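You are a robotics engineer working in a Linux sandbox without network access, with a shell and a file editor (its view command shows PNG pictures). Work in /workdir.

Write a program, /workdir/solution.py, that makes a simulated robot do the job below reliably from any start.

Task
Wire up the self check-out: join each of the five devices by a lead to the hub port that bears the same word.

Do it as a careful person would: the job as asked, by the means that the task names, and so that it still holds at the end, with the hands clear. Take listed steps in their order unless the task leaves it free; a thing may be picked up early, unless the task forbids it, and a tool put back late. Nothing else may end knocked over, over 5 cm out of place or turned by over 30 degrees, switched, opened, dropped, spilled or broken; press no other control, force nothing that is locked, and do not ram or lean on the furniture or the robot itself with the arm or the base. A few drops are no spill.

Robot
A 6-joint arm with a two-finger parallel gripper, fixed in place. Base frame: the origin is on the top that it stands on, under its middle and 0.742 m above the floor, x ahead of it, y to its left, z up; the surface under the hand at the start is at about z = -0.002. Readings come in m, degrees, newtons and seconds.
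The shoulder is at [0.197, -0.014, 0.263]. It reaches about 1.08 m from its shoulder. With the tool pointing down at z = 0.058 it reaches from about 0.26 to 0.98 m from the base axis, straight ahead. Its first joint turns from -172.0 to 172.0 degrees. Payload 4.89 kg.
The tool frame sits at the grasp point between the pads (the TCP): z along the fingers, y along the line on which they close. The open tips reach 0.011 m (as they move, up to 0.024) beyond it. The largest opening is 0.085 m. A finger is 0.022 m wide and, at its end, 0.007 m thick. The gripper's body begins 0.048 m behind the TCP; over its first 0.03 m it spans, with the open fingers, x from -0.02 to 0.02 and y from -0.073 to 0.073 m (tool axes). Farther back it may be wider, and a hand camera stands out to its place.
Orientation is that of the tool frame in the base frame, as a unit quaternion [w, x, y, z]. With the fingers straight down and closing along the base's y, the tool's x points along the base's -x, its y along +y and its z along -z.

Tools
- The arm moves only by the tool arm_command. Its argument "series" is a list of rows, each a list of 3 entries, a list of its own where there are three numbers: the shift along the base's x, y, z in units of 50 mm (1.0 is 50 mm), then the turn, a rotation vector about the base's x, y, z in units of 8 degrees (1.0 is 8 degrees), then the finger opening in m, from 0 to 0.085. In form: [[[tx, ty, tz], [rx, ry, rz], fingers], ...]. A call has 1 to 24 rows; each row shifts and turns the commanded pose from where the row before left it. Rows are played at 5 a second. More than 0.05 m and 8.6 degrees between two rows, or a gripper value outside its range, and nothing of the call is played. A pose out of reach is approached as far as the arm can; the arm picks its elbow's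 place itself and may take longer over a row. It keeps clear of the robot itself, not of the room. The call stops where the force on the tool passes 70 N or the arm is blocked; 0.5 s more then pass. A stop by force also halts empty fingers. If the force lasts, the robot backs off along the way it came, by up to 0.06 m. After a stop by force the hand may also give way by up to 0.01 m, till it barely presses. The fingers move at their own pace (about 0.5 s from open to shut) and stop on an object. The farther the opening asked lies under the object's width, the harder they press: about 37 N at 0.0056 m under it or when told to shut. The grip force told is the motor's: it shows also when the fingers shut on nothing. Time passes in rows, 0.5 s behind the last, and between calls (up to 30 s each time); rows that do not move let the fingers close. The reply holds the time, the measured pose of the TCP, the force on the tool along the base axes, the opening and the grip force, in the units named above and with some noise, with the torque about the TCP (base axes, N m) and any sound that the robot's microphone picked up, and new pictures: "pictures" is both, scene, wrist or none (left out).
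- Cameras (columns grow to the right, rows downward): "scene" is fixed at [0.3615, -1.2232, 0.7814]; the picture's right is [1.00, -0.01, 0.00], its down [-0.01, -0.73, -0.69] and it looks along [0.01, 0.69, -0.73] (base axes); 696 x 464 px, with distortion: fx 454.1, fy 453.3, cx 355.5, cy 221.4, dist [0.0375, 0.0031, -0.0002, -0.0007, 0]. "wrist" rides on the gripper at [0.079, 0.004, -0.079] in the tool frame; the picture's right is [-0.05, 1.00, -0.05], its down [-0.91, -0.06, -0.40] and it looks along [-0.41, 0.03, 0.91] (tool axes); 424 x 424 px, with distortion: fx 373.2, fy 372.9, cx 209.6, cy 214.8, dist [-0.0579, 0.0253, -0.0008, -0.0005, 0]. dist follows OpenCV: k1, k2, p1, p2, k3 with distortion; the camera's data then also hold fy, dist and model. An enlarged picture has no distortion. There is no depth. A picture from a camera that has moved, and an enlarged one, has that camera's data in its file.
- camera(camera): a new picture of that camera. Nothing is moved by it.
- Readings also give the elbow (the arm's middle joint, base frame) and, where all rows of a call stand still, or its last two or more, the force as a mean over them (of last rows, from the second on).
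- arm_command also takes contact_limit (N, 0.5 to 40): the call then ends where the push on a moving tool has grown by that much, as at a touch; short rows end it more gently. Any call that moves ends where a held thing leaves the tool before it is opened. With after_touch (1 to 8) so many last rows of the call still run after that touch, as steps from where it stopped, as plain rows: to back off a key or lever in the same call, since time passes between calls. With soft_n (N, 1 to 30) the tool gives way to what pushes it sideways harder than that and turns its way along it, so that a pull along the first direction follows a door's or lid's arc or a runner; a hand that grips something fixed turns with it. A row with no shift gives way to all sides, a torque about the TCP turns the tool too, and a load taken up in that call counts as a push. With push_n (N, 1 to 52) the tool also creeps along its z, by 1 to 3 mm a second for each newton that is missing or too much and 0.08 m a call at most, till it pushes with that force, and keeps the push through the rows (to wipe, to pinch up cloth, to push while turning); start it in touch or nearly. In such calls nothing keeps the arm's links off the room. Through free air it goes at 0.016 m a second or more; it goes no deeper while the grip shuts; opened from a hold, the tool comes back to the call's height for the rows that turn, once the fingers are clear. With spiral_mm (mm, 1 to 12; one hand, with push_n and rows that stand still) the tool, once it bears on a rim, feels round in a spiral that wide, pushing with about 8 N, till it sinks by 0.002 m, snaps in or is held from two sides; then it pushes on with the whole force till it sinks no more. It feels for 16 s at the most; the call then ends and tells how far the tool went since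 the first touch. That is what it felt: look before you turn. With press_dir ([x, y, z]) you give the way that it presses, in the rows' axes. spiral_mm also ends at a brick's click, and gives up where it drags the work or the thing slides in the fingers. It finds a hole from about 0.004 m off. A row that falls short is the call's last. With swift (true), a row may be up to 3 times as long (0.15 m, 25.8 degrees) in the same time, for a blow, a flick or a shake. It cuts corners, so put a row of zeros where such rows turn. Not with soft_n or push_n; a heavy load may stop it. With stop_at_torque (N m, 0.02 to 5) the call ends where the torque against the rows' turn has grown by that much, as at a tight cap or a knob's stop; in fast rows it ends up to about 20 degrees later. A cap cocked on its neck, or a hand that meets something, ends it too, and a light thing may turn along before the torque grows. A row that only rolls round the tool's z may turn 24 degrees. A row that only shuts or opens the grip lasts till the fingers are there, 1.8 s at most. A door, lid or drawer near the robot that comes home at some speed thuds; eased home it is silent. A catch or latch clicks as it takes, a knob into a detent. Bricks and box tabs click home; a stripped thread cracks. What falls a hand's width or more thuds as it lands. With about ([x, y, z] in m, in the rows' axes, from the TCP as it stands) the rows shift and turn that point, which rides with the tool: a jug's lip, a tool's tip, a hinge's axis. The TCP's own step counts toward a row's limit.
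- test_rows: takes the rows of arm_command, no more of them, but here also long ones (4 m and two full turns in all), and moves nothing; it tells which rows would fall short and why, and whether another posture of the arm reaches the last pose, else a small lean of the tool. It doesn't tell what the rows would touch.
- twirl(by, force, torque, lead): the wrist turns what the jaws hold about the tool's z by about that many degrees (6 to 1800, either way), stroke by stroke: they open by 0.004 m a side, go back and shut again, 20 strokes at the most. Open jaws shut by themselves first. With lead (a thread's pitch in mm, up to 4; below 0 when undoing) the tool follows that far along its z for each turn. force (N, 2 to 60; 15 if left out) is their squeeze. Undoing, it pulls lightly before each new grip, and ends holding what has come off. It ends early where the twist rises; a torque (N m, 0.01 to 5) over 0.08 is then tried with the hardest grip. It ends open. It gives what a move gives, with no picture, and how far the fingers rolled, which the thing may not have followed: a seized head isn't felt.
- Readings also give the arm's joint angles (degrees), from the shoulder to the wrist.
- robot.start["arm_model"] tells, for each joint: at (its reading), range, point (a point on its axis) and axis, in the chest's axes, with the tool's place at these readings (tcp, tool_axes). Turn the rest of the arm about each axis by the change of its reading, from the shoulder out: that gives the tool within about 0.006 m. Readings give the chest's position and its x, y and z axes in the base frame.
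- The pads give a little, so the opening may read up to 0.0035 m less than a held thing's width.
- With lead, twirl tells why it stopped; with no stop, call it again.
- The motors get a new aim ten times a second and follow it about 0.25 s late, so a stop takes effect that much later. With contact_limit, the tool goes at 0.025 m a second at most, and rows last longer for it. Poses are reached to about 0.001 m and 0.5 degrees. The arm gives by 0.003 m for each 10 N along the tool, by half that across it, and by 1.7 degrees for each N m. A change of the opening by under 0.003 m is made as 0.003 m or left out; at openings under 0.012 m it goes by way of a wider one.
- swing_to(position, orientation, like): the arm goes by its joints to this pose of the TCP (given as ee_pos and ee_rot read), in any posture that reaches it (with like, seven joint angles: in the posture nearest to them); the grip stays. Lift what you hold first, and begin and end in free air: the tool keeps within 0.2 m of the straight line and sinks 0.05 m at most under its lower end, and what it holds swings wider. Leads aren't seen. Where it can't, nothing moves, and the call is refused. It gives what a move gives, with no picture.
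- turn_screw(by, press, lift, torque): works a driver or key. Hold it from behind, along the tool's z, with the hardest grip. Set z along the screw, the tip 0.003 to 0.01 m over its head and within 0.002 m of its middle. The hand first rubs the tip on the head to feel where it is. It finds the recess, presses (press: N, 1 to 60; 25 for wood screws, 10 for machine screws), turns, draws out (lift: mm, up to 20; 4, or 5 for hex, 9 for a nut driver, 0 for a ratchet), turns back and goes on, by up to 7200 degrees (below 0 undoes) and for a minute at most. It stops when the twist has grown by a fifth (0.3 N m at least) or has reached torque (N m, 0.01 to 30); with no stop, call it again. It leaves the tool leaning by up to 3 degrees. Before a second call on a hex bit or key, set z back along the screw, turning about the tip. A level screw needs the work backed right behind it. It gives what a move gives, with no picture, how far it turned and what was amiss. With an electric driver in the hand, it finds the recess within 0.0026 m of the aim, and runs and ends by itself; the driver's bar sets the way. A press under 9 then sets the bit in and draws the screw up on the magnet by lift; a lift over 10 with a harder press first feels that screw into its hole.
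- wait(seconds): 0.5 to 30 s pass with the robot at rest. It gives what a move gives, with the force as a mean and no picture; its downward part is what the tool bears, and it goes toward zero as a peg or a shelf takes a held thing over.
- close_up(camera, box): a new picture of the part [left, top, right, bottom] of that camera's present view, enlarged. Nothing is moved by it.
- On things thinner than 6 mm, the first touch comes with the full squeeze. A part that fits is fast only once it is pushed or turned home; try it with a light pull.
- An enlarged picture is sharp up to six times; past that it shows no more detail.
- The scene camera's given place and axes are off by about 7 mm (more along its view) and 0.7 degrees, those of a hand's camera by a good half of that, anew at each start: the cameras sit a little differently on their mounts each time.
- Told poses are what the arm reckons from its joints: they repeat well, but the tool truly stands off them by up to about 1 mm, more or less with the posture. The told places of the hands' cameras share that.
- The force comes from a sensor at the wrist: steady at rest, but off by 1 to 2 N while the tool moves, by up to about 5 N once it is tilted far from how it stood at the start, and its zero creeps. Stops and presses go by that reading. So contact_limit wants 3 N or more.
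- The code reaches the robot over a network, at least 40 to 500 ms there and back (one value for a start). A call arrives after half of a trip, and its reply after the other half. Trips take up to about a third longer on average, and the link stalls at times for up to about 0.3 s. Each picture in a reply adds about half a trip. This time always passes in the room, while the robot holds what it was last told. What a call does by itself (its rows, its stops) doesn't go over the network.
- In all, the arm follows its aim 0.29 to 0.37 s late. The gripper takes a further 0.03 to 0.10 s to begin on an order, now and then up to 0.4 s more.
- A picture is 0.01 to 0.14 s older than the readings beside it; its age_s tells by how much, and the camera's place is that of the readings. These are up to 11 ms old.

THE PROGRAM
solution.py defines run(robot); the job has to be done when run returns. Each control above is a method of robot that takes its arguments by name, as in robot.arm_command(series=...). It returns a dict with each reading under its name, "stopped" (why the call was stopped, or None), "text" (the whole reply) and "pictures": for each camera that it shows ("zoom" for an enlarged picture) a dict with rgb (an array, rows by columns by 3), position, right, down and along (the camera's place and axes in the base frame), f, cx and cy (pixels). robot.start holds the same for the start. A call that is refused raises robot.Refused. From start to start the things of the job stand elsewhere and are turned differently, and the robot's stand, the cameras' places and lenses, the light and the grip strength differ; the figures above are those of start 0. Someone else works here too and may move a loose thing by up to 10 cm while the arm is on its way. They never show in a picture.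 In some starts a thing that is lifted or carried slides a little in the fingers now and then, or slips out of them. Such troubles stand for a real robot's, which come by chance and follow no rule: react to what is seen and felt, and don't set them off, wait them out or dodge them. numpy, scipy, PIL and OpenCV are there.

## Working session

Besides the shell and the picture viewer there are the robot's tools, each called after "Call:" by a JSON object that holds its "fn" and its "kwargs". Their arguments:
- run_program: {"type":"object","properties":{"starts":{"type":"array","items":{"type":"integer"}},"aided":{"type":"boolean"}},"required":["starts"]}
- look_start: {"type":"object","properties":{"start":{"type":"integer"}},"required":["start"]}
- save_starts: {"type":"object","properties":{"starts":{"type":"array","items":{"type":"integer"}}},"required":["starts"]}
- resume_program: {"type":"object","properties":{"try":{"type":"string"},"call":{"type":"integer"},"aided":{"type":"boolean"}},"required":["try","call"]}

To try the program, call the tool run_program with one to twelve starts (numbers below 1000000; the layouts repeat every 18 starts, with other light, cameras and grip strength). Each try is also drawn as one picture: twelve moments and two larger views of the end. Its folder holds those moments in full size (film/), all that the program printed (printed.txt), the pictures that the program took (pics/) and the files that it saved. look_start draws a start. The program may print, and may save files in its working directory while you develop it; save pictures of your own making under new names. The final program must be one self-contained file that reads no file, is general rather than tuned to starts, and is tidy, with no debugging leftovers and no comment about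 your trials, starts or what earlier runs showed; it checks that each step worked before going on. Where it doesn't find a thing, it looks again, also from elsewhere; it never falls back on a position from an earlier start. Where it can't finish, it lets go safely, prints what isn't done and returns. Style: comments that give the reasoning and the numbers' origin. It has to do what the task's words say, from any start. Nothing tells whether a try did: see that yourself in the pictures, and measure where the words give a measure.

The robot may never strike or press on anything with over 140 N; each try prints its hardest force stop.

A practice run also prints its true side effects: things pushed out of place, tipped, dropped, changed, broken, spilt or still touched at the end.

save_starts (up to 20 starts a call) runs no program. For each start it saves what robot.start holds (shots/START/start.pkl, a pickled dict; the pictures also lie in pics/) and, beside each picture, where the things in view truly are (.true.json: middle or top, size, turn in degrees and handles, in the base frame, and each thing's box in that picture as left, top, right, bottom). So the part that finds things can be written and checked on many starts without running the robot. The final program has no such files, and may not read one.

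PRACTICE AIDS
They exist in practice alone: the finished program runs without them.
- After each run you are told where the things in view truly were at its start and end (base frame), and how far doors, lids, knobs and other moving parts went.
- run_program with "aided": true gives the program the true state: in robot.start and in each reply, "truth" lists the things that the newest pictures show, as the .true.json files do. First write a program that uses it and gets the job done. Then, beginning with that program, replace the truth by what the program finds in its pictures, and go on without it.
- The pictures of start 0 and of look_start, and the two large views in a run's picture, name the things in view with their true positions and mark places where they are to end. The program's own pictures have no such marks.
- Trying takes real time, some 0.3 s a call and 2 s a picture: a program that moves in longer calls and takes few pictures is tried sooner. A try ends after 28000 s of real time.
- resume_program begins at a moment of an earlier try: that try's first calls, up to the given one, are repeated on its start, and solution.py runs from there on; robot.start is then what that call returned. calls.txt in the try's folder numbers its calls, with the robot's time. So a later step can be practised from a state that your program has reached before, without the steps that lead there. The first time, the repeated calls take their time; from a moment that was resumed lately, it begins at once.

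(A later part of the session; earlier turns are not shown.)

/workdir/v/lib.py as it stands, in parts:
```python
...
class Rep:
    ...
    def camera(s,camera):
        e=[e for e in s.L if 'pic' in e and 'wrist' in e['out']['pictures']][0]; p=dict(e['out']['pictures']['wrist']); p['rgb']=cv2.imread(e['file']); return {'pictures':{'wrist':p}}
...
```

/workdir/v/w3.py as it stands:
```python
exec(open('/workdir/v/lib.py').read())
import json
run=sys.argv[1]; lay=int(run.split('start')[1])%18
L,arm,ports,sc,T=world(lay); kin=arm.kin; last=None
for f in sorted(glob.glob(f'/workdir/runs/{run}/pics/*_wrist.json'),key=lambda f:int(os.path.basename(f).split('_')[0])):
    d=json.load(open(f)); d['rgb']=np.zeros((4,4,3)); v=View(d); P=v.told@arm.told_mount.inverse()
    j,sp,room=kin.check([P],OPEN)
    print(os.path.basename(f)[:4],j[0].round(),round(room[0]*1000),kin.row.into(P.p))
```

Call:
{"fn": "run_program", "kwargs": {"starts": [72009,7214,18003,1809,2712,4513,6315,9909,8105,11707,13511,15317]}}

```text
start 72009: the program ran to its end; ended at 994 s after 711 calls; force stops 0; side effects: none; picture: runs/033_start72009/film.png
truly, at the start (base frame, m): grey lead middle [0.218, -0.328, -0.004]; grey plug middle [0.289, -0.348, -0.001], turned -55.0 degrees; grey plug middle [0.266, -0.254, -0.001], turned -72.0 degrees; black lead middle [0.146, -0.224, -0.004]; black plug middle [0.214, -0.425, -0.001], turned -113.0 degrees; black plug middle [0.262, -0.085, -0.001], turned -124.0 degrees; yellow lead middle [0.092, -0.71, -0.004]; yellow plug middle [0.225, -0.503, 0.0], turned -89.0 degrees; yellow plug middle [0.244, -0.966, 0.0], turned -122.0 degrees; blue lead middle [0.085, -0.693, -0.004]; blue plug middle [0.176, -0.574, 0.0],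 turned -83.0 degrees; blue plug middle [0.186, -0.731, 0.0], turned -43.0 degrees; red lead middle [0.194, -0.649, -0.004]; red plug middle [0.252, -0.598, 0.0], turned -88.0 degrees; red plug middle [0.255, -0.696, 0.0], turned -88.0 degrees
truly, at the end (base frame, m): grey lead middle [0.224, -0.323, 0.026]; grey plug middle [0.29, -0.382, 0.034], turned -90.0 degrees; grey plug middle [0.287, -0.262, 0.033], turned -89.0 degrees; black lead middle [0.173, -0.284, 0.01]; black plug middle [0.285, -0.122, 0.034], turned -89.0 degrees; black plug middle [0.291, -0.429, 0.034], turned 91.0 degrees; yellow lead middle [0.157, -0.689, 0.006]; yellow plug middle [0.294, -0.477, 0.034], turned -89.0 degrees; yellow plug middle [0.301, -0.897, 0.034], turned -89.0 degrees; blue lead middle [0.2, -0.653, 0.011]; blue plug middle [0.295, -0.524, 0.034], turned -89.0 degrees; blue plug middle [0.3, -0.779, 0.034], turned -89.0 degrees; red lead middle [0.238, -0.624, 0.029]; red plug middle [0.296, -0.572, 0.034], turned -89.0 degrees; red plug middle [0.297, -0.675, 0.034], turned -89.0 degrees
All five leads are plugged in at both ends.

start 7214: the program ran to its end; ended at 751 s after 586 calls; force stops 0; side effects: none; picture: runs/033_start7214/film.png
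truly, at the start (base frame, m): grey lead middle [0.212, -0.368, 0.001]; grey plug middle [0.287, -0.412, 0.004], turned -78.0 degrees; grey plug middle [0.264, -0.299, 0.004], turned -79.0 degrees; black lead middle [0.137, -0.401, 0.001]; black plug middle [0.296, -0.496, 0.004], turned -36.0 degrees; black plug middle [0.174, -0.23, 0.004], turned -68.0 degrees; yellow lead middle [0.111, -0.707, 0.001]; yellow plug middle [0.142, -0.568, 0.005], turned -133.0 degrees; yellow plug middle [0.332, -0.885, 0.005], turned -95.0 degrees; blue lead middle [0.217, -0.669, 0.002]; blue plug middle [0.318, -0.55, 0.005], turned -93.0 degrees; blue plug middle [0.32, -0.805, 0.005], turned -102.0 degrees; red lead middle [0.221, -0.743, 0.002]; red plug middle [0.225, -0.658, 0.005], turned -35.0 degrees; red plug middle [0.279, -0.731, 0.005], turned -22.0 degrees
truly, at the end (base frame, m): grey lead middle [0.27, -0.361, 0.033]; grey plug middle [0.337, -0.418, 0.038], turned -87.0 degrees; grey plug middle [0.329, -0.296, 0.038], turned -86.0 degrees; black lead middle [0.221, -0.3, 0.014]; black plug middle [0.34, -0.464, 0.038], turned -87.0 degrees; black plug middle [0.321, -0.157, 0.038], turned -86.0 degrees; yellow lead middle [0.215, -0.735, 0.01]; yellow plug middle [0.345, -0.511, 0.038], turned -86.0 degrees; yellow plug middle [0.37, -0.93, 0.038], turned -86.0 degrees; blue lead middle [0.259, -0.69, 0.015]; blue plug middle [0.347, -0.557, 0.038], turned -87.0 degrees; blue plug middle [0.364, -0.812, 0.038], turned -87.0 degrees; red lead middle [0.296, -0.659, 0.033]; red plug middle [0.351, -0.603, 0.038], turned -87.0 degrees; red plug middle [0.356, -0.708, 0.038], turned -87.0 degrees
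the arm met something on its way; looking again
All five leads are plugged in at both ends.

start 18003: the program ran to its end; ended at 1178 s after 675 calls; force stops 0; side effects: none; picture: runs/033_start18003/film.png
truly, at the start (base frame, m): grey lead middle [0.706, -0.464, -0.006]; grey plug middle [0.629, -0.464, -0.003], turned 121.0 degrees; grey plug middle [0.66, -0.518, -0.003], turned 99.0 degrees; black lead middle [0.715, -0.395, -0.006]; black plug middle [0.549, -0.464, -0.003], turned 150.0 degrees; black plug middle [0.807, -0.545, -0.003], turned 158.0 degrees; yellow lead middle [0.312, -0.27, -0.006]; yellow plug middle [0.495, -0.438, -0.002], turned 160.0 degrees; yellow plug middle [0.097, -0.332, -0.002], turned -172.0 degrees; blue lead middle [0.34, -0.263, -0.004]; blue plug middle [0.452, -0.37, -0.002], turned -172.0 degrees; blue plug middle [0.209, -0.363, -0.002], turned 169.0 degrees; red lead middle [0.316, -0.324, -0.006]; red plug middle [0.364, -0.386, -0.003], turned -179.0 degrees; red plug middle [0.276, -0.382, -0.003], turned -170.0 degrees
truly, at the end (base frame, m): grey lead middle [0.62, -0.502, 0.025]; grey plug middle [0.548, -0.552, 0.031], turned 166.0 degrees; grey plug middle [0.664, -0.579, 0.032], turned 167.0 degrees; black lead middle [0.669, -0.472, 0.006]; black plug middle [0.501, -0.541, 0.032], turned 166.0 degrees; black plug middle [0.8, -0.611, 0.032], turned 167.0 degrees; yellow lead middle [0.29, -0.396, 0.011]; yellow plug middle [0.454, -0.532, 0.032], turned 166.0 degrees; yellow plug middle [0.045, -0.436, 0.032], turned 165.0 degrees; blue lead middle [0.309, -0.4, 0.008]; blue plug middle [0.407, -0.521, 0.032], turned 167.0 degrees; blue plug middle [0.16, -0.464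, 0.032], turned 166.0 degrees; red lead middle [0.323, -0.441, 0.025]; red plug middle [0.36, -0.511, 0.032], turned 167.0 degrees; red plug middle [0.261, -0.487, 0.032], turned 167.0 degrees
the yellow lead at its device: the plug sits askew in the fingers
All five leads are plugged in at both ends.

start 1809: the program ran to its end; ended at 1723 s after 934 calls; force stops 0; side effects: none; picture: runs/033_start1809/film.png
truly, at the start (base frame, m): grey lead middle [0.218, -0.328, -0.004]; grey plug middle [0.289, -0.348, -0.001], turned -55.0 degrees; grey plug middle [0.266, -0.254, -0.001], turned -72.0 degrees; black lead middle [0.146, -0.224, -0.004]; black plug middle [0.214, -0.425, -0.001], turned -113.0 degrees; black plug middle [0.262, -0.085, -0.001], turned -124.0 degrees; yellow lead middle [0.092, -0.71, -0.004]; yellow plug middle [0.225, -0.503, 0.0], turned -89.0 degrees; yellow plug middle [0.244, -0.966, 0.0], turned -122.0 degrees; blue lead middle [0.085, -0.693, -0.004]; blue plug middle [0.176, -0.574, 0.0], turned -83.0 degrees; blue plug middle [0.186, -0.731, 0.0], turned -43.0 degrees; red lead middle [0.194, -0.649, -0.004]; red plug middle [0.252, -0.598, 0.0], turned -88.0 degrees; red plug middle [0.255, -0.696, 0.0], turned -88.0 degrees
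truly, at the end (base frame, m): grey lead middle [0.225, -0.32, 0.021]; grey plug middle [0.29, -0.381, 0.033], turned -90.0 degrees; grey plug middle [0.287, -0.261, 0.033], turned -90.0 degrees; black lead middle [0.182, -0.274, 0.022]; black plug middle [0.285, -0.122, 0.033], turned -87.0 degrees; black plug middle [0.29, -0.429, 0.033], turned 91.0 degrees; yellow lead middle [0.157, -0.689, 0.005]; yellow plug middle [0.294, -0.477, 0.034], turned -89.0 degrees; yellow plug middle [0.301, -0.897, 0.033], turned -89.0 degrees; blue lead middle [0.2, -0.654, 0.01]; blue plug middle [0.295, -0.524, 0.034], turned -89.0 degrees; blue plug middle [0.3, -0.779, 0.034], turned -89.0 degrees; red lead middle [0.238, -0.624, 0.03]; red plug middle [0.296, -0.572, 0.034], turned -89.0 degrees; red plug middle [0.297, -0.675, 0.034], turned -89.0 degrees
no clear way
no clear way
no clear way
the black lead at the hub: the plug sits askew in the fingers
All five leads are plugged in at both ends.

start 2712: the program ran to its end; ended at 795 s after 541 calls; force stops 0; side effects: none; picture: runs/033_start2712/film.png
truly, at the start (base frame, m): grey lead middle [0.201, -0.317, -0.001]; grey plug middle [0.281, -0.37, 0.001], turned -90.0 degrees; grey plug middle [0.251, -0.252, 0.001], turned -83.0 degrees; black lead middle [0.083, -0.293, -0.001]; black plug middle [0.222, -0.414, 0.001], turned -87.0 degrees; black plug middle [0.179, -0.143, 0.001], turned -83.0 degrees; yellow lead middle [0.172, -0.664, -0.001]; yellow plug middle [0.306, -0.42, 0.002], turned -60.0 degrees; yellow plug middle [0.271, -0.888, 0.002], turned -110.0 degrees; blue lead middle [0.248, -0.639, -0.001]; blue plug middle [0.352, -0.487, 0.002], turned -66.0 degrees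; blue plug middle [0.335, -0.715, 0.002], turned -58.0 degrees; red lead middle [0.256, -0.632, -0.001]; red plug middle [0.326, -0.573, 0.002], turned -78.0 degrees; red plug middle [0.299, -0.702, 0.002], turned -109.0 degrees
truly, at the end (base frame, m): grey lead middle [0.298, -0.317, 0.029]; grey plug middle [0.366, -0.373, 0.037], turned -87.0 degrees; grey plug middle [0.359, -0.254, 0.036], turned -87.0 degrees; black lead middle [0.251, -0.276, 0.011]; black plug middle [0.369, -0.421, 0.037], turned -87.0 degrees; black plug middle [0.352, -0.115, 0.037], turned -86.0 degrees; yellow lead middle [0.246, -0.683, 0.007]; yellow plug middle [0.373, -0.468, 0.036], turned -87.0 degrees; yellow plug middle [0.396, -0.888, 0.037], turned -87.0 degrees; blue lead middle [0.285, -0.648, 0.012]; blue plug middle [0.376, -0.516, 0.036], turned -87.0 degrees; blue plug middle [0.39, -0.77, 0.036], turned -87.0 degrees; red lead middle [0.322, -0.618, 0.033]; red plug middle [0.379, -0.565, 0.036], turned -87.0 degrees; red plug middle [0.384, -0.666, 0.037], turned -87.0 degrees
All five leads are plugged in at both ends.

start 4513: the program ran to its end; ended at 748 s after 538 calls; force stops 0; side effects: none; picture: runs/033_start4513/film.png
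truly, at the start (base frame, m): grey lead middle [0.667, -0.387, -0.006]; grey plug middle [0.659, -0.452, -0.003], turned -129.0 degrees; grey plug middle [0.74, -0.433, -0.003], turned -162.0 degrees; black lead middle [0.714, -0.378, -0.006]; black plug middle [0.533, -0.436, -0.003], turned -176.0 degrees; black plug middle [0.853, -0.523, -0.003], turned 167.0 degrees; yellow lead middle [0.299, -0.205, -0.006]; yellow plug middle [0.529, -0.318, -0.002], turned -163.0 degrees; yellow plug middle [0.07, -0.382, -0.002], turned 160.0 degrees; blue lead middle [0.4, -0.344, -0.005]; blue plug middle [0.466, -0.475, -0.002], turned 133.0 degrees; blue plug middle [0.245, -0.391, -0.002], turned 155.0 degrees; red lead middle [0.428, -0.411, -0.006]; red plug middle [0.375, -0.46, -0.002], turned 94.0 degrees; red plug middle [0.371, -0.402, -0.002], turned 133.0 degrees
truly, at the end (base frame, m): grey lead middle [0.656, -0.452, 0.027]; grey plug middle [0.587, -0.507, 0.032], turned 172.0 degrees; grey plug middle [0.705, -0.524, 0.033], turned 171.0 degrees; black lead middle [0.715, -0.413, 0.007]; black plug middle [0.54, -0.5, 0.032], turned 171.0 degrees; black plug middle [0.843, -0.545, 0.032], turned 172.0 degrees; yellow lead middle [0.298, -0.32, 0.004]; yellow plug middle [0.492, -0.494, 0.033], turned 171.0 degrees; yellow plug middle [0.076, -0.432, 0.033], turned 171.0 degrees; blue lead middle [0.328, -0.37, 0.009]; blue plug middle [0.444, -0.487, 0.033], turned 171.0 degrees; blue plug middle [0.193, -0.45, 0.033], turned 172.0 degrees; red lead middle [0.355, -0.414, 0.028]; red plug middle [0.396, -0.481, 0.033], turned 171.0 degrees; red plug middle [0.296, -0.465, 0.033], turned 171.0 degrees
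All five leads are plugged in at both ends.

start 6315: the program ran to its end; ended at 839 s after 585 calls; force stops 0; side effects: none; picture: runs/033_start6315/film.png
truly, at the start (base frame, m): grey lead middle [0.151, -0.372, -0.002]; grey plug middle [0.164, -0.45, -0.001], turned -124.0 degrees; grey plug middle [0.253, -0.345, -0.001], turned -84.0 degrees; black lead middle [0.176, -0.301, -0.001]; black plug middle [0.351, -0.434, -0.001], turned -95.0 degrees; black plug middle [0.208, -0.137, -0.001], turned -99.0 degrees; yellow lead middle [0.217, -0.696, -0.004]; yellow plug middle [0.326, -0.453, 0.0], turned -90.0 degrees; yellow plug middle [0.374, -0.871, 0.0], turned -86.0 degrees; blue lead middle [0.306, -0.675, -0.004]; blue plug middle [0.401, -0.558, 0.0], turned -88.0 degrees; blue plug middle [0.424, -0.77, 0.0], turned -80.0 degrees; red lead middle [0.298, -0.679, -0.004]; red plug middle [0.354, -0.646, 0.0], turned -112.0 degrees; red plug middle [0.355, -0.703, 0.0], turned -58.0 degrees
truly, at the end (base frame, m): grey lead middle [0.305, -0.318, 0.03]; grey plug middle [0.38, -0.366, 0.035], turned -81.0 degrees; grey plug middle [0.36, -0.25, 0.035], turned -81.0 degrees; black lead middle [0.254, -0.29, 0.014]; black plug middle [0.388, -0.414, 0.035], turned -80.0 degrees; black plug middle [0.337, -0.112, 0.034], turned -81.0 degrees; yellow lead middle [0.303, -0.708, 0.006]; yellow plug middle [0.398, -0.462, 0.035], turned -81.0 degrees; yellow plug middle [0.467, -0.876, 0.035], turned -80.0 degrees; blue lead middle [0.33, -0.651, 0.011]; blue plug middle [0.406, -0.51, 0.035], turned -80.0 degrees; blue plug middle [0.448, -0.76, 0.035], turned -80.0 degrees; red lead middle [0.364, -0.617, 0.03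]; red plug middle [0.414, -0.558, 0.035], turned -81.0 degrees; red plug middle [0.431, -0.657, 0.035], turned -80.0 degrees
All five leads are plugged in at both ends.

start 9909: the program ran to its end; ended at 785 s after 540 calls; force stops 0; side effects: none; picture: runs/033_start9909/film.png
truly, at the start (base frame, m): grey lead middle [0.218, -0.328, -0.004]; grey plug middle [0.289, -0.348, -0.001], turned -55.0 degrees; grey plug middle [0.266, -0.254, -0.001], turned -72.0 degrees; black lead middle [0.146, -0.224, -0.004]; black plug middle [0.214, -0.425, -0.001], turned -113.0 degrees; black plug middle [0.262, -0.085, -0.001], turned -124.0 degrees; yellow lead middle [0.092, -0.71, -0.004]; yellow plug middle [0.225, -0.503, 0.0], turned -89.0 degrees; yellow plug middle [0.244, -0.966, 0.0], turned -122.0 degrees; blue lead middle [0.085, -0.693, -0.004]; blue plug middle [0.176, -0.574, 0.0], turned -83.0 degrees; blue plug middle [0.186, -0.731, 0.0], turned -43.0 degrees; red lead middle [0.194, -0.649, -0.004]; red plug middle [0.252, -0.598, 0.0], turned -88.0 degrees; red plug middle [0.255, -0.696, 0.0], turned -88.0 degrees
truly, at the end (base frame, m): grey lead middle [0.224, -0.323, 0.028]; grey plug middle [0.29, -0.382, 0.034], turned -89.0 degrees; grey plug middle [0.287, -0.262, 0.035], turned -89.0 degrees; black lead middle [0.218, -0.324, 0.026]; black plug middle [0.285, -0.122, 0.033], turned -87.0 degrees; black plug middle [0.291, -0.429, 0.034], turned -89.0 degrees; yellow lead middle [0.157, -0.689, 0.005]; yellow plug middle [0.294, -0.477, 0.034], turned -89.0 degrees; yellow plug middle [0.301, -0.897, 0.033], turned -89.0 degrees; blue lead middle [0.2, -0.653, 0.011]; blue plug middle [0.295, -0.524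, 0.034], turned -89.0 degrees; blue plug middle [0.3, -0.779, 0.034], turned -89.0 degrees; red lead middle [0.238, -0.624, 0.029]; red plug middle [0.296, -0.572, 0.034], turned -89.0 degrees; red plug middle [0.297, -0.675, 0.034], turned -89.0 degrees
All five leads are plugged in at both ends.

start 8105: the program ran to its end; ended at 867 s after 595 calls; force stops 1, the hardest at 157 N; side effects: none; picture: runs/033_start8105/film.png
truly, at the start (base frame, m): grey lead middle [0.703, -0.315, -0.001]; grey plug middle [0.669, -0.386, -0.001], turned -159.0 degrees; grey plug middle [0.779, -0.367, 0.0], turned -160.0 degrees; black lead middle [0.779, -0.335, -0.004]; black plug middle [0.595, -0.411, -0.001], turned 164.0 degrees; black plug middle [0.894, -0.46, -0.001], turned 146.0 degrees; yellow lead middle [0.298, -0.202, -0.004]; yellow plug middle [0.496, -0.369, 0.0], turned 171.0 degrees; yellow plug middle [0.087, -0.297, 0.0], turned -153.0 degrees; blue lead middle [0.32, -0.249, -0.004]; blue plug middle [0.47, -0.348, 0.0], turned -171.0 degrees; blue plug middle [0.176, -0.332, 0.0], turned -172.0 degrees; red lead middle [0.309, -0.354, -0.004]; red plug middle [0.377, -0.397, 0.0], turned -156.0 degrees; red plug middle [0.294, -0.419, 0.0], turned -147.0 degrees
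truly, at the end (base frame, m): grey lead middle [0.682, -0.4, 0.029]; grey plug middle [0.618, -0.462, 0.033], turned 177.0 degrees; grey plug middle [0.739, -0.467, 0.033], turned 178.0 degrees; black lead middle [0.724, -0.357, 0.008]; black plug middle [0.572, -0.46, 0.033], turned 177.0 degrees; black plug middle [0.879, -0.474, 0.032], turned 177.0 degrees; yellow lead middle [0.328, -0.306, 0.005]; yellow plug middle [0.524, -0.459, 0.033], turned 177.0 degrees; yellow plug middle [0.105, -0.44, 0.033], turned 178.0 degrees; blue lead middle [0.359, -0.354, 0.01]; blue plug middle [0.477, -0.457, 0.033], turned 177.0 degrees; blue plug middle [0.222, -0.446, 0.033], turned 178.0 degrees; red lead middle [0.381, -0.394, 0.029]; red plug middle [0.43, -0.456, 0.033], turned 178.0 degrees; red plug middle [0.327, -0.45, 0.033], turned 177.0 degrees
the yellow lead at its device: a finger came down on something
the arm met something on its way
All five leads are plugged in at both ends.

start 11707: the program ran to its end; ended at 748 s after 510 calls; force stops 0; side effects: none; picture: runs/033_start11707/film.png
truly, at the start (base frame, m): grey lead middle [0.769, -0.276, -0.001]; grey plug middle [0.736, -0.358, 0.002], turned -156.0 degrees; grey plug middle [0.866, -0.304, 0.002], turned -139.0 degrees; black lead middle [0.843, -0.222, -0.001]; black plug middle [0.631, -0.34, 0.002], turned 140.0 degrees; black plug middle [1.003, -0.3, 0.002], turned 177.0 degrees; yellow lead middle [0.415, -0.153, -0.001]; yellow plug middle [0.593, -0.279, 0.003], turned 132.0 degrees; yellow plug middle [0.169, -0.285, 0.003], turned 156.0 degrees; blue lead middle [0.395, -0.233, -0.001]; blue plug middle [0.564, -0.319, 0.003], turned -144.0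 degrees; blue plug middle [0.25, -0.334, 0.003], turned 170.0 degrees; red lead middle [0.432, -0.283, -0.001]; red plug middle [0.477, -0.325, 0.002], turned -179.0 degrees; red plug middle [0.433, -0.351, 0.002], turned -137.0 degrees
truly, at the end (base frame, m): grey lead middle [0.759, -0.307, 0.032]; grey plug middle [0.705, -0.377, 0.038], turned -176.0 degrees; grey plug middle [0.82, -0.369, 0.038], turned -177.0 degrees; black lead middle [0.802, -0.26, 0.012]; black plug middle [0.655, -0.38, 0.038], turned -176.0 degrees; black plug middle [0.96, -0.361, 0.038], turned -176.0 degrees; yellow lead middle [0.38, -0.253, 0.008]; yellow plug middle [0.605, -0.385, 0.038], turned -177.0 degrees; yellow plug middle [0.186, -0.411, 0.038], turned -177.0 degrees; blue lead middle [0.427, -0.298, 0.014]; blue plug middle [0.556, -0.388, 0.038], turned -176.0 degrees; blue plug middle [0.304, -0.404, 0.038], turned -177.0 degrees; red lead middle [0.453, -0.334, 0.034]; red plug middle [0.506, -0.392, 0.038], turned -176.0 degrees; red plug middle [0.408, -0.397, 0.039], turned -176.0 degrees
All five leads are plugged in at both ends.

start 13511: the program ran to its end; ended at 697 s after 539 calls; force stops 0; side effects: none; picture: runs/033_start13511/film.png
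truly, at the start (base frame, m): grey lead middle [0.184, -0.344, -0.001]; grey plug middle [0.265, -0.38, 0.002], turned -77.0 degrees; grey plug middle [0.228, -0.266, 0.002], turned -64.0 degrees; black lead middle [0.164, -0.276, -0.001]; black plug middle [0.297, -0.403, 0.002], turned -89.0 degrees; black plug middle [0.249, -0.202, 0.002], turned -142.0 degrees; yellow lead middle [0.149, -0.647, 0.0]; yellow plug middle [0.309, -0.517, 0.003], turned -113.0 degrees; yellow plug middle [0.236, -0.886, 0.003], turned -97.0 degrees; blue lead middle [0.188, -0.653, 0.001]; blue plug middle [0.228, -0.545, 0.003], turned -51.0 degrees; blue plug middle [0.343, -0.721, 0.003], turned -69.0 degrees; red lead middle [0.295, -0.622, -0.001]; red plug middle [0.353, -0.589, 0.003], turned -99.0 degrees; red plug middle [0.36, -0.642, 0.003], turned -71.0 degrees
truly, at the end (base frame, m): grey lead middle [0.316, -0.32, 0.029]; grey plug middle [0.382, -0.377, 0.036], turned -89.0 degrees; grey plug middle [0.379, -0.259, 0.037], turned -88.0 degrees; black lead middle [0.269, -0.276, 0.011]; black plug middle [0.384, -0.426, 0.037], turned -88.0 degrees; black plug middle [0.376, -0.119, 0.036], turned -89.0 degrees; yellow lead middle [0.281, -0.659, 0.009]; yellow plug middle [0.387, -0.474, 0.037], turned -89.0 degrees; yellow plug middle [0.397, -0.894, 0.037], turned -89.0 degrees; blue lead middle [0.298, -0.638, 0.013]; blue plug middle [0.388, -0.522, 0.037], turned -88.0 degrees; blue plug middle [0.395, -0.776, 0.037], turned -89.0 degrees; red lead middle [0.331, -0.623, 0.033]; red plug middle [0.39, -0.57, 0.037], turned -88.0 degrees; red plug middle [0.392, -0.672, 0.038], turned -89.0 degrees
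All five leads are plugged in at both ends.

start 15317: the program ran to its end; ended at 758 s after 560 calls; force stops 0; side effects: none; picture: runs/033_start15317/film.png
truly, at the start (base frame, m): grey lead middle [0.718, -0.229, -0.003]; grey plug middle [0.655, -0.293, -0.003], turned 179.0 degrees; grey plug middle [0.809, -0.282, -0.004], turned -143.0 degrees; black lead middle [0.771, -0.237, -0.006]; black plug middle [0.662, -0.39, -0.004], turned -161.0 degrees; black plug middle [0.951, -0.293, -0.004], turned -161.0 degrees; yellow lead middle [0.364, -0.16, -0.006]; yellow plug middle [0.545, -0.282, -0.003], turned 160.0 degrees; yellow plug middle [0.169, -0.302, -0.003], turned -164.0 degrees; blue lead middle [0.347, -0.24, -0.006]; blue plug middle [0.506, -0.325, -0.003], turned -159.0 degrees; blue plug middle [0.221, -0.344, -0.003], turned -174.0 degrees; red lead middle [0.401, -0.226, -0.003]; red plug middle [0.456, -0.292, -0.003], turned -168.0 degrees; red plug middle [0.366, -0.275, -0.003], turned -161.0 degrees
truly, at the end (base frame, m): grey lead middle [0.73, -0.358, 0.025]; grey plug middle [0.667, -0.42, 0.03], turned 178.0 degrees; grey plug middle [0.788, -0.423, 0.03], turned 179.0 degrees; black lead middle [0.777, -0.314, 0.005]; black plug middle [0.62, -0.418, 0.03], turned 178.0 degrees; black plug middle [0.928, -0.428, 0.03], turned 179.0 degrees; yellow lead middle [0.371, -0.268, 0.003]; yellow plug middle [0.574, -0.419, 0.031], turned 178.0 degrees; yellow plug middle [0.154, -0.406, 0.031], turned 178.0 degrees; blue lead middle [0.402, -0.317, 0.008]; blue plug middle [0.527, -0.417, 0.03], turned 179.0 degrees; blue plug middle [0.272, -0.41, 0.03], turned 179.0 degrees; red lead middle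 [0.43, -0.356, 0.027]; red plug middle [0.48, -0.416, 0.031], turned 179.0 degrees; red plug middle [0.376, -0.412, 0.03], turned 178.0 degrees
All five leads are plugged in at both ends.
```

```bash
cd /workdir && export OMP_NUM_THREADS=1; d=runs/033_start8105; grep -v -E "s (camera|arm_command|close_up)$" $d/calls.txt | head; python3 v/w3.py 033_start8105 | cut -c1-100; echo; grep -v -E "s (camera|arm_command|close_up)$" runs/033_start7214/calls.txt | head;  python3 v/w3.py 033_start7214 | head -24 | cut -c1-100; cat dev/mf.sh dev/mr.sh
```

```text
000_ [-61.  10. 104. 119.  92. -67.] 79 [-0.044 -0.093  0.295]
001_ [-61.  10. 104. 119.  92. -67.] 79 [-0.044 -0.093  0.295]
005_ [-35.  24.  84. 101. 126. -40.] 16 [-0.108  0.031  0.327]
008_ [-44.  16.  91. 107. 113. -33.] 46 [-0.091 -0.018  0.337]
010_ [-51.  22. 100. 104.  80.  38.] 88 [-0.184 -0.011  0.197]
013_ [-38.  37.  94. 126. 103.  36.] 12 [-0.158  0.073  0.104]
015_ [-40.  29. 111. 142.  84. -25.] 18 [-0.23   0.055  0.102]
018_ [-36.  31. 106. 117. 107. -22.] 8 [-0.223 -0.033  0.096]
020_ [-52.  50.  70.  72.  77. -13.] 13 [-0.157  0.017  0.108]
023_ [-50.  33.  92.  93.  88.  72.] 35 [-0.176 -0.036  0.138]
025_ [-50.  31. 110. 137.  70.  78.] 14 [-0.19   0.044  0.097]
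027_ [-55.  11. 138. 163.  85.  72.] 48 [-0.197 -0.096  0.14 ]
123_ [ -40.   20.  117.  165.   95. -173.] 76 [-0.166  0.069  0.217]
129_ [ -50.    4.  140.  172.   99. -164.] 73 [-0.171 -0.105  0.217]
136_ [ -67.  -14.  153.  165.  107. -142.] 38 [-0.166 -0.284  0.218]
142_ [ -28.   47.   68.  142.  101. -162.] 71 [-0.166  0.329  0.217]
147_ [-77.  -6. 138. 138. 117. -88.] 57 [-0.101 -0.364  0.227]
149_ [-83.   0. 148. 148. 116. -73.] 28 [-0.154 -0.409  0.139]
169_ [-82.  12. 129. 132. 112. -50.] 12 [-0.066 -0.374  0.141]
186_ [ -25.   49.   78.  143.  116. -120.] 49 [-0.169  0.253  0.133]
221_ [-71.  26. 103. 110.  86.  18.] 11 [-0.039 -0.164  0.141]
262_ [-93.  14. 126. 128.  71.  54.] -2 [-0.041 -0.277  0.139]
312_ [-60.  34.  93. 121.  70.  68.] 27 [-0.048  0.03   0.139]
346_ [-57.  39.  85. 118.  70.  70.] 23 [-0.031  0.073  0.139]
382_ [-98.  14. 121. 116.  96.  -8.] 14 [-0.051 -0.415  0.141]
421_ [-68.  -1. 127. 119. 115. -56.] 38 [-0.117 -0.302  0.229]
425_ [-74.  11. 130. 128. 111. -42.] 47 [-0.109 -0.326  0.14 ]
443_ [-66.  13. 130. 134. 114. -54.] 39 [-0.109 -0.282  0.139]
484_ [-46.  54.  44.  96.  69.  83.] 53 [-0.046  0.264  0.228]
486_ [-44.  60.  40. 109.  69. 106.] 17 [-0.031  0.322  0.197]
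502_ [-44.  82.   0.  72.  72.  63.] 1 [-0.028  0.299  0.14 ]
536_ [-49.  33.  78.  89.  95.   3.] 76 [-0.095  0.008  0.23 ]
538_ [-51.  37.  85. 100.  96.   0.] 45 [-0.078 -0.015  0.141]
555_ [-61.  33.  94. 112.  76.  46.] 42 [-0.057 -0.019  0.141]
591_ [-68.  20. 116. 126.  71.  59.] 58 [-0.107 -0.096  0.141]

241 335.1 s swing_to
272 380.9 s swing_to
000_ [-123.   48.   21.   71.   89. -125.] 2 [-0.621 -0.189  0.455]
001_ [-123.   48.   21.   71.   89. -125.] 2 [-0.621 -0.189  0.455]
024_ [-97.   4. 112.  93. 130. -49.] 8 [-0.358  0.135  0.309]
027_ [-98.   6. 106. 113. 118. -49.] 26 [-0.344  0.025  0.327]
028_ [-98.   6. 107. 113. 118. -49.] 26 [-0.344  0.025  0.327]
031_ [-85.  50.  50. 107. 135. -92.] 41 [-0.283 -0.305  0.309]
033_ [-87.  49.  47. 117. 108. -95.] 65 [-0.219 -0.358  0.326]
036_ [-79.  24.  81. 111. 108. -59.] 53 [-0.12  -0.132  0.331]
038_ [-78.  16.  87.  94.  93. -61.] 73 [-0.065 -0.008  0.335]
041_ [-65.   5. 106. 103. 118. -32.] 35 [-0.075  0.095  0.325]
043_ [-47.  -1. 108. 102. 104. -19.] 51 [0.077 0.232 0.333]
050_ [-80.  15.  88.  94.  93. -67.] 70 [-0.084 -0.009  0.335]
053_ [-76.  23.  77.  91.  97. -86.] 75 [-0.05  -0.051  0.335]
055_ [-82.  18. 111. 128. 111. -87.] 63 [-0.174  0.004  0.194]
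058_ [ -92.   16.  137.  162.   83. -115.] 9 [-0.149  0.087  0.098]
060_ [ -89.   23.  120.  135.  105. -151.] 1 [-0.214  0.055  0.095]
062_ [ -87.   30.  120.  167.  104. -133.] 8 [-0.194 -0.041  0.092]
065_ [ -67.   35.  121.  159.  142. -119.] 12 [-0.15   0.029  0.108]
067_ [-79.  27. 120. 162. 115. -55.] 29 [-0.161 -0.021  0.13 ]
070_ [-85.  26. 113. 123. 104. -48.] 8 [-0.175  0.059  0.093]
072_ [-92.  34.  98. 123.  82. -59.] 5 [-0.155 -0.069  0.096]
162_ [-101.   13.  110.  100.   71.   30.] 20 [-0.164  0.065  0.216]
171_ [-100.   30.   86.  100.   64.   50.] 26 [-0.172 -0.107  0.215]
178_ [-97.  69.  21.  93.  60. 100.] 101 [-0.173 -0.402  0.216]
#!/bin/bash
cd /workdir; (cat src/*.py dev/log.py; echo "STATE=None"; cat dev/t.py) > solution.py; python3 -c "import solution"
#!/bin/bash
cd /workdir; (cat src/*.py dev/log.py dev/model.py; python3 dev/state.py $1 $2; cat dev/t.py) > solution.py; python3 -c "import solution"
```

View /workdir/runs/033_start8105/film.png

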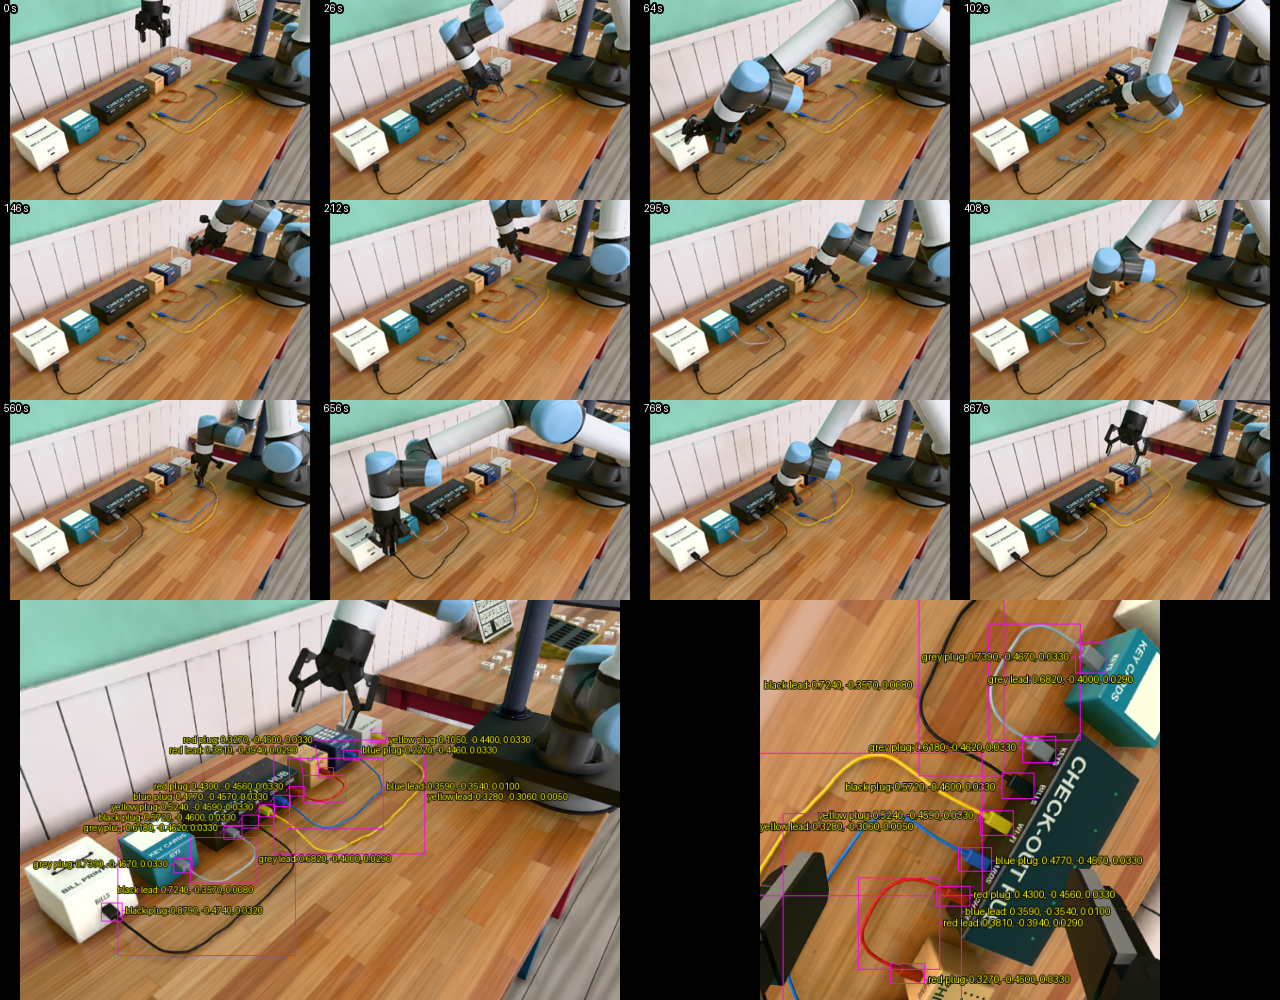

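```bash
cd /workdir; d=runs/033_start8105; awk '{c=substr($4,1,2); if($1>=140) {printf "%s", (c=="ca"? "\n"$1" CAM ": (c=="cl"? "z ": sprintf("a%.1f ", $2-p)))}; p=$2}' $d/calls.txt; echo; echo;  d=runs/033_start7214; awk '{c=substr($4,1,2); if($1<60) {printf "%s", (c=="ca"? $1"CAM ": (c=="cl"? "z ": sprintf("%da%.1f ",$1, $2-p)))}; p=$2}' $d/calls.txt; ls $d/pics | grep png | head -40 | tr '\n' ' '
```

```text
a1.8 a2.3 
142 CAM z a3.9 a1.3 z a1.4 a1.0 a1.4 a1.3 a1.4 a2.5 a1.9 a2.6 a5.6 
156 CAM z a8.3 a1.5 z a1.3 a1.0 a1.9 a1.2 a6.6 a1.9 z a1.2 a1.0 a1.3 a1.0 a1.1 a1.0 a1.1 a1.0 a1.1 a1.1 a1.0 a1.1 a1.0 a1.1 a1.0 a1.1 a1.1 a1.2 a1.5 a4.2 
188 CAM z z a5.9 a1.5 z a1.3 a1.1 a1.8 a1.3 a5.9 a1.9 z a1.2 a1.0 a1.3 a1.0 a1.1 a1.1 a1.0 a1.1 a1.1 a1.0 a1.1 a1.0 a1.1 a1.1 a1.0 a1.1 a1.0 a1.1 a1.1 a1.0 a1.0 a1.3 a1.4 a1.9 a3.1 
226 CAM z a5.3 a1.4 z a1.2 a1.1 a1.8 a1.3 a3.9 a1.9 z a1.2 a1.0 a1.3 a1.0 a1.1 a1.0 a1.1 a1.1 a1.0 a1.1 a1.1 z a1.1 a1.1 a1.2 a1.1 a1.1 a1.0 a1.1 a1.0 a1.1 a1.1 a1.0 a1.1 a1.0 a1.1 a1.1 a1.0 a1.1 a1.3 a1.0 a1.1 a1.3 a1.4 a3.9 
273 CAM z z a4.5 a1.4 z a1.3 a1.1 a1.8 a1.3 a4.6 a1.8 z a1.1 a1.1 a1.3 a1.0 a1.1 a1.1 a1.0 a1.1 a1.1 a1.1 a1.1 a1.0 a1.1 a1.0 a1.1 a1.1 a1.2 a1.5 a3.2 
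305 CAM z z a3.9 a1.5 z a1.3 a1.1 a1.8 a1.3 a3.9 a1.9 z a1.2 a1.1 a1.2 a1.1 a1.0 a1.1 a1.1 a1.1 a1.0 a1.0 a1.1 a1.1 a1.0 a1.1 a1.0 a1.1 a1.1 a1.0 a1.3 a1.4 a5.3 
339 CAM z a3.5 a1.5 z a1.4 a1.0 a1.9 a1.2 a5.2 a1.9 z a1.2 a1.0 a1.3 a1.1 a1.0 a1.1 a1.0 a1.1 a1.0 a1.1 a1.0 a1.1 a1.1 a1.0 a1.1 a1.0 a1.1 a1.0 a1.1 a1.1 a1.0 a1.3 a1.4 a2.6 a3.1 
376 CAM z z a2.5 
380 CAM z z z a4.7 a1.4 z a1.3 a1.0 a1.9 a1.2 a4.7 a3.0 a1.3 a1.5 a1.4 a2.7 
397 CAM z z z a3.9 a1.4 z a1.3 a1.1 a1.8 a1.3 a6.2 a1.9 z a1.2 a1.0 a1.3 a1.0 a1.1 a1.0 a1.2 a1.1 a1.1 a1.0 a1.1 a1.0 a1.1 a1.0 a1.1 a1.0 a1.1 a1.2 a1.0 a1.1 a1.3 a1.3 a1.4 a3.8 a5.1 
436 CAM a2.9 
438 CAM z a5.3 a1.4 z a1.5 a1.1 a2.0 a1.2 a5.1 a3.1 a1.3 a1.4 a1.5 a1.9 
453 CAM z a3.8 a1.4 z a1.2 a1.1 a1.9 a1.2 a4.5 a1.8 z a1.2 a1.0 a1.3 a1.0 a1.1 a1.0 a1.1 a1.0 a1.1 a1.0 a1.1 a1.1 a1.0 a1.1 a1.0 a1.1 a1.0 a1.3 a1.5 a2.4 a3.1 
486 CAM a2.8 
488 CAM z z a5.8 a1.4 z a1.3 a1.1 a1.8 a1.3 a4.8 a3.1 a1.2 a1.5 a1.4 a2.5 
504 CAM z a3.8 a1.4 z a1.2 a1.1 a1.8 a1.3 a4.9 a1.9 z a1.1 a1.3 a1.0 a1.1 a1.0 a1.1 a1.1 a1.0 a1.1 a1.1 a1.0 a1.1 a1.1 a1.0 a1.1 a1.0 a1.1 a1.0 a1.1 a1.1 a1.2 a1.5 a3.1 
539 CAM z a4.2 a1.5 z a1.3 a1.1 a1.8 a1.3 a6.5 a2.0 z a1.1 a1.1 a1.3 a1.0 a1.1 a1.1 a1.0 a1.1 a1.0 a1.1 a1.1 a1.0 a1.1 a1.0 a1.1 a1.1 a1.0 a1.1 a1.0 a1.1 a1.3 a1.4 a4.2 z a2.2 z a2.2 z a2.1 z a1.9 z a2.3 z a2.1 z a1.8 z a1.8 z a2.2 z a4.7 z a3.3 

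1CAM 2CAM 3CAM 4a2.6 5a0.9 6a0.9 7a0.9 8a0.9 9a0.9 10a0.9 11a0.9 12a1.0 13a1.0 14a1.0 15a0.9 16a0.9 17a0.9 18a1.2 19a1.3 20a3.9 21CAM 22a3.0 23CAM 24CAM 25a4.1 26CAM 27a2.9 28CAM 29a3.3 30CAM 31a2.8 32CAM 33a3.0 34CAM 35a3.2 36CAM 37a4.0 38CAM 39CAM 40a2.6 41a2.1 42CAM 43a2.8 44CAM 45a3.1 46CAM 47a1.8 48CAM 49a2.4 50CAM 51a1.7 52CAM 53a2.1 54CAM 55a3.4 56CAM 57a2.1 58CAM 59a1.8 000_scene.png 000_wrist.png 001_wrist.png 002_scene.png 003_scene.png 024_wrist.png 027_wrist.png 028_wrist.png 031_wrist.png 033_wrist.png 036_wrist.png 038_wrist.png 041_wrist.png 043_wrist.png 046_scene.png 047_scene.png 050_wrist.png 053_wrist.png 055_wrist.png 058_wrist.png 060_wrist.png 062_wrist.png 065_wrist.png 067_wrist.png 070_wrist.png 072_wrist.png 075_zoom.png 076_zoom.png 078_zoom.png 079_zoom.png 080_zoom.png 083_zoom.png 084_zoom.png 085_zoom.png 087_zoom.png 088_zoom.png 089_zoom.png 090_zoom.png 093_zoom.png 094_zoom.png 
```

```bash
cd /workdir; cp solution.py /tmp/solution_033.py; cat > dev/probe.py <<'EOF'
def run(robot):
    s=robot.start
    print(s.get("stopped")); print(s.get("text")[:900])
    robot.camera(camera="scene"); robot.camera(camera="wrist")
EOF
cp dev/probe.py solution.py; d=runs/033_start8105; awk '{c=substr($4,1,2); if($1>=118 && $1<157) {printf "%s", (c=="ca"? "\n"$1" CAM ": (c=="cl"? "z ": sprintf("%da%.1f ",$1, $2-p)))}; p=$2}' $d/calls.txt
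```

```text
118a5.0 
119 CAM z z 122a8.5 
123 CAM 124a5.6 
125 CAM z z z 129a6.3 130a1.5 z 132a1.4 133a1.0 134a2.1 135a1.3 136a6.5 137a3.1 138a1.6 139a1.5 140a1.8 141a2.3 
142 CAM z 144a3.9 145a1.3 z 147a1.4 148a1.0 149a1.4 150a1.3 151a1.4 152a2.5 153a1.9 154a2.6 155a5.6 
156 CAM 
```

Call:
{"fn": "resume_program", "kwargs": {"try": "033_start8105", "call": 154}}

```text
start 8105: the program ran to its end; ended at 232 s after 2 calls; force stops 1, the hardest at 157 N; side effects: none; picture: runs/034_start8105/film.png
truly, at the start (base frame, m): grey lead middle [0.703, -0.315, -0.001]; grey plug middle [0.669, -0.386, -0.001], turned -159.0 degrees; grey plug middle [0.779, -0.367, 0.0], turned -160.0 degrees; black lead middle [0.779, -0.335, -0.004]; black plug middle [0.595, -0.411, -0.001], turned 164.0 degrees; black plug middle [0.894, -0.46, -0.001], turned 146.0 degrees; yellow lead middle [0.298, -0.202, -0.004]; yellow plug middle [0.496, -0.369, 0.0], turned 171.0 degrees; yellow plug middle [0.087, -0.297, 0.0], turned -153.0 degrees; blue lead middle [0.32, -0.249, -0.004]; blue plug middle [0.47, -0.348, 0.0], turned -171.0 degrees; blue plug middle [0.176, -0.332, 0.0], turned -172.0 degrees; red lead middle [0.309, -0.354, -0.004]; red plug middle [0.377, -0.397, 0.0], turned -156.0 degrees; red plug middle [0.294, -0.419, 0.0], turned -147.0 degrees
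truly, at the end (base frame, m): grey lead middle [0.703, -0.315, -0.001]; grey plug middle [0.669, -0.386, -0.001], turned -159.0 degrees; grey plug middle [0.779, -0.367, 0.0], turned -160.0 degrees; black lead middle [0.779, -0.335, -0.004]; black plug middle [0.595, -0.411, -0.001], turned 164.0 degrees; black plug middle [0.894, -0.46, -0.001], turned 146.0 degrees; yellow lead middle [0.303, -0.226, -0.004]; yellow plug middle [0.496, -0.369, 0.0], turned 172.0 degrees; yellow plug middle [0.13, -0.368, 0.0], turned -148.0 degrees; blue lead middle [0.32, -0.249, -0.004]; blue plug middle [0.47, -0.348, 0.0], turned -171.0 degrees; blue plug middle [0.175, -0.332, 0.0], turned -173.0 degrees; red lead middle [0.309, -0.354, -0.004]; red plug middle [0.377, -0.397, 0.0], turned -156.0 degrees; red plug middle [0.294, -0.419, 0.0], turned -147.0 degrees
None
clock: 231.1
ee_pos: [0.1592, -0.3567, 0.1051]
ee_rot: [0.066, 0.49, 0.867, -0.065]
ft_force: [0.9, 0.0, -0.4]
torque: [0.0, 0.14, -0.06]
grip_width: 0.0853
grip_force: 0.1
joint angles: [-98.8, 5.7, 0.0, 150.8, 166.2, 85.6, -39.4]
elbow: [0.06, -0.0429, 0.6859]
joints allow a turn about the tool's z of: [210.0, -130.0]
chest position: [-0.0002, -0.0001, 0.263]
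chest axes: [[1.0, 0.0, 0.0], [0.0, 1.0, 0.0], [0.0, 0.0, 1.0]]
stops so far: 1, the hardest at 157 N
```

Call:
{"fn": "resume_program", "kwargs": {"try": "033_start8105", "call": 153}}

```text
start 8105: the program ran to its end; ended at 229 s after 2 calls; force stops 1, the hardest at 157 N; side effects: the hand isn't clear of co yellow lead b; picture: runs/035_start8105/film.png
truly, at the start (base frame, m): grey lead middle [0.703, -0.315, -0.001]; grey plug middle [0.669, -0.386, -0.001], turned -159.0 degrees; grey plug middle [0.779, -0.367, 0.0], turned -160.0 degrees; black lead middle [0.779, -0.335, -0.004]; black plug middle [0.595, -0.411, -0.001], turned 164.0 degrees; black plug middle [0.894, -0.46, -0.001], turned 146.0 degrees; yellow lead middle [0.298, -0.202, -0.004]; yellow plug middle [0.496, -0.369, 0.0], turned 171.0 degrees; yellow plug middle [0.087, -0.297, 0.0], turned -153.0 degrees; blue lead middle [0.32, -0.249, -0.004]; blue plug middle [0.47, -0.348, 0.0], turned -171.0 degrees; blue plug middle [0.176, -0.332, 0.0], turned -172.0 degrees; red lead middle [0.309, -0.354, -0.004]; red plug middle [0.377, -0.397, 0.0], turned -156.0 degrees; red plug middle [0.294, -0.419, 0.0], turned -147.0 degrees
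truly, at the end (base frame, m): grey lead middle [0.703, -0.315, -0.001]; grey plug middle [0.669, -0.386, -0.001], turned -159.0 degrees; grey plug middle [0.779, -0.367, 0.0], turned -160.0 degrees; black lead middle [0.779, -0.335, -0.004]; black plug middle [0.595, -0.411, -0.001], turned 164.0 degrees; black plug middle [0.894, -0.46, -0.001], turned 146.0 degrees; yellow lead middle [0.303, -0.226, -0.004]; yellow plug middle [0.496, -0.369, 0.0], turned 172.0 degrees; yellow plug middle [0.13, -0.368, 0.0], turned -148.0 degrees; blue lead middle [0.32, -0.249, -0.004]; blue plug middle [0.47, -0.348, 0.0], turned -171.0 degrees; blue plug middle [0.175, -0.332, 0.0], turned -173.0 degrees; red lead middle [0.309, -0.354, -0.004]; red plug middle [0.377, -0.397, 0.0], turned -156.0 degrees; red plug middle [0.294, -0.419, 0.0], turned -147.0 degrees
stopped in row 7: the force on the tool passed its limit at 157 N (the readings are from after the stop); the commanded pose is now the measured one
clock: 228.5
ee_pos: [0.1588, -0.3572, 0.0057]
ee_rot: [0.067, 0.49, 0.867, -0.057]
ft_force: [0.4, -2.6, 1.7]
torque: [0.27, -0.07, -0.05]
grip_width: 0.0865
grip_force: 0.2
joint angles: [-99.2, 32.9, 0.0, 151.4, 193.2, 85.1, -40.0]
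elbow: [0.03, -0.2289, 0.6199]
out of reach, approached as far as the arm can: row 6 (row 6: the arm would meet the robot's body; short by 0.017 m and 0.0 degrees)
joints allow a turn about the tool's z of: [210.0, -130.0]
chest position: [-0.0002, -0.0002, 0.263]
chest axes: [[1.0, -0.0001, 0.0001], [0.0001, 1.0, 0.0002], [-0.0001, -0.0002, 1.0]]
stops so far: 1, the hardest at 157 N
stopped in row 7: the force on the tool passed its limit at 157 N (the readings are from after the stop); the commanded pose is now the measured one
```

Call:
{"fn": "resume_program", "kwargs": {"try": "033_start8105", "call": 152}}

```text
start 8105: the program ran to its end; ended at 227 s after 2 calls; force stops 0; side effects: none; picture: runs/036_start8105/film.png
truly, at the start (base frame, m): grey lead middle [0.703, -0.315, -0.001]; grey plug middle [0.669, -0.386, -0.001], turned -159.0 degrees; grey plug middle [0.779, -0.367, 0.0], turned -160.0 degrees; black lead middle [0.779, -0.335, -0.004]; black plug middle [0.595, -0.411, -0.001], turned 164.0 degrees; black plug middle [0.894, -0.46, -0.001], turned 146.0 degrees; yellow lead middle [0.298, -0.202, -0.004]; yellow plug middle [0.496, -0.369, 0.0], turned 171.0 degrees; yellow plug middle [0.087, -0.297, 0.0], turned -153.0 degrees; blue lead middle [0.32, -0.249, -0.004]; blue plug middle [0.47, -0.348, 0.0], turned -171.0 degrees; blue plug middle [0.176, -0.332, 0.0], turned -172.0 degrees; red lead middle [0.309, -0.354, -0.004]; red plug middle [0.377, -0.397, 0.0], turned -156.0 degrees; red plug middle [0.294, -0.419, 0.0], turned -147.0 degrees
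truly, at the end (base frame, m): grey lead middle [0.703, -0.315, -0.001]; grey plug middle [0.669, -0.386, -0.001], turned -159.0 degrees; grey plug middle [0.779, -0.367, 0.0], turned -160.0 degrees; black lead middle [0.779, -0.335, -0.004]; black plug middle [0.595, -0.411, -0.001], turned 164.0 degrees; black plug middle [0.894, -0.46, -0.001], turned 146.0 degrees; yellow lead middle [0.303, -0.226, -0.004]; yellow plug middle [0.496, -0.369, 0.0], turned 172.0 degrees; yellow plug middle [0.125, -0.373, 0.0], turned -156.0 degrees; blue lead middle [0.32, -0.249, -0.004]; blue plug middle [0.47, -0.348, 0.0], turned -171.0 degrees; blue plug middle [0.176, -0.332, 0.0], turned -172.0 degrees; red lead middle [0.309, -0.354, -0.004]; red plug middle [0.377, -0.397, 0.0], turned -156.0 degrees; red plug middle [0.294, -0.419, 0.0], turned -147.0 degrees
None
clock: 226.6
ee_pos: [0.116, -0.3851, 0.1266]
ee_rot: [0.072, 0.541, 0.837, -0.046]
ft_force: [0.5, -0.1, -0.1]
torque: [0.02, 0.09, -0.04]
grip_width: 0.0853
grip_force: 0.1
joint angles: [-106.2, 2.8, 0.0, 146.0, 156.4, 83.6, -40.1]
elbow: [0.061, -0.0219, 0.6879]
out of reach, approached as far as the arm can: row 1 (row 1: the arm would meet the robot's body; short by 0.009 m and 0.0 degrees)
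joints allow a turn about the tool's z of: [210.0, -130.0]
chest position: [-0.0002, -0.0001, 0.263]
chest axes: [[1.0, 0.0, 0.0], [0.0, 1.0, 0.0], [0.0, 0.0, 1.0]]
```

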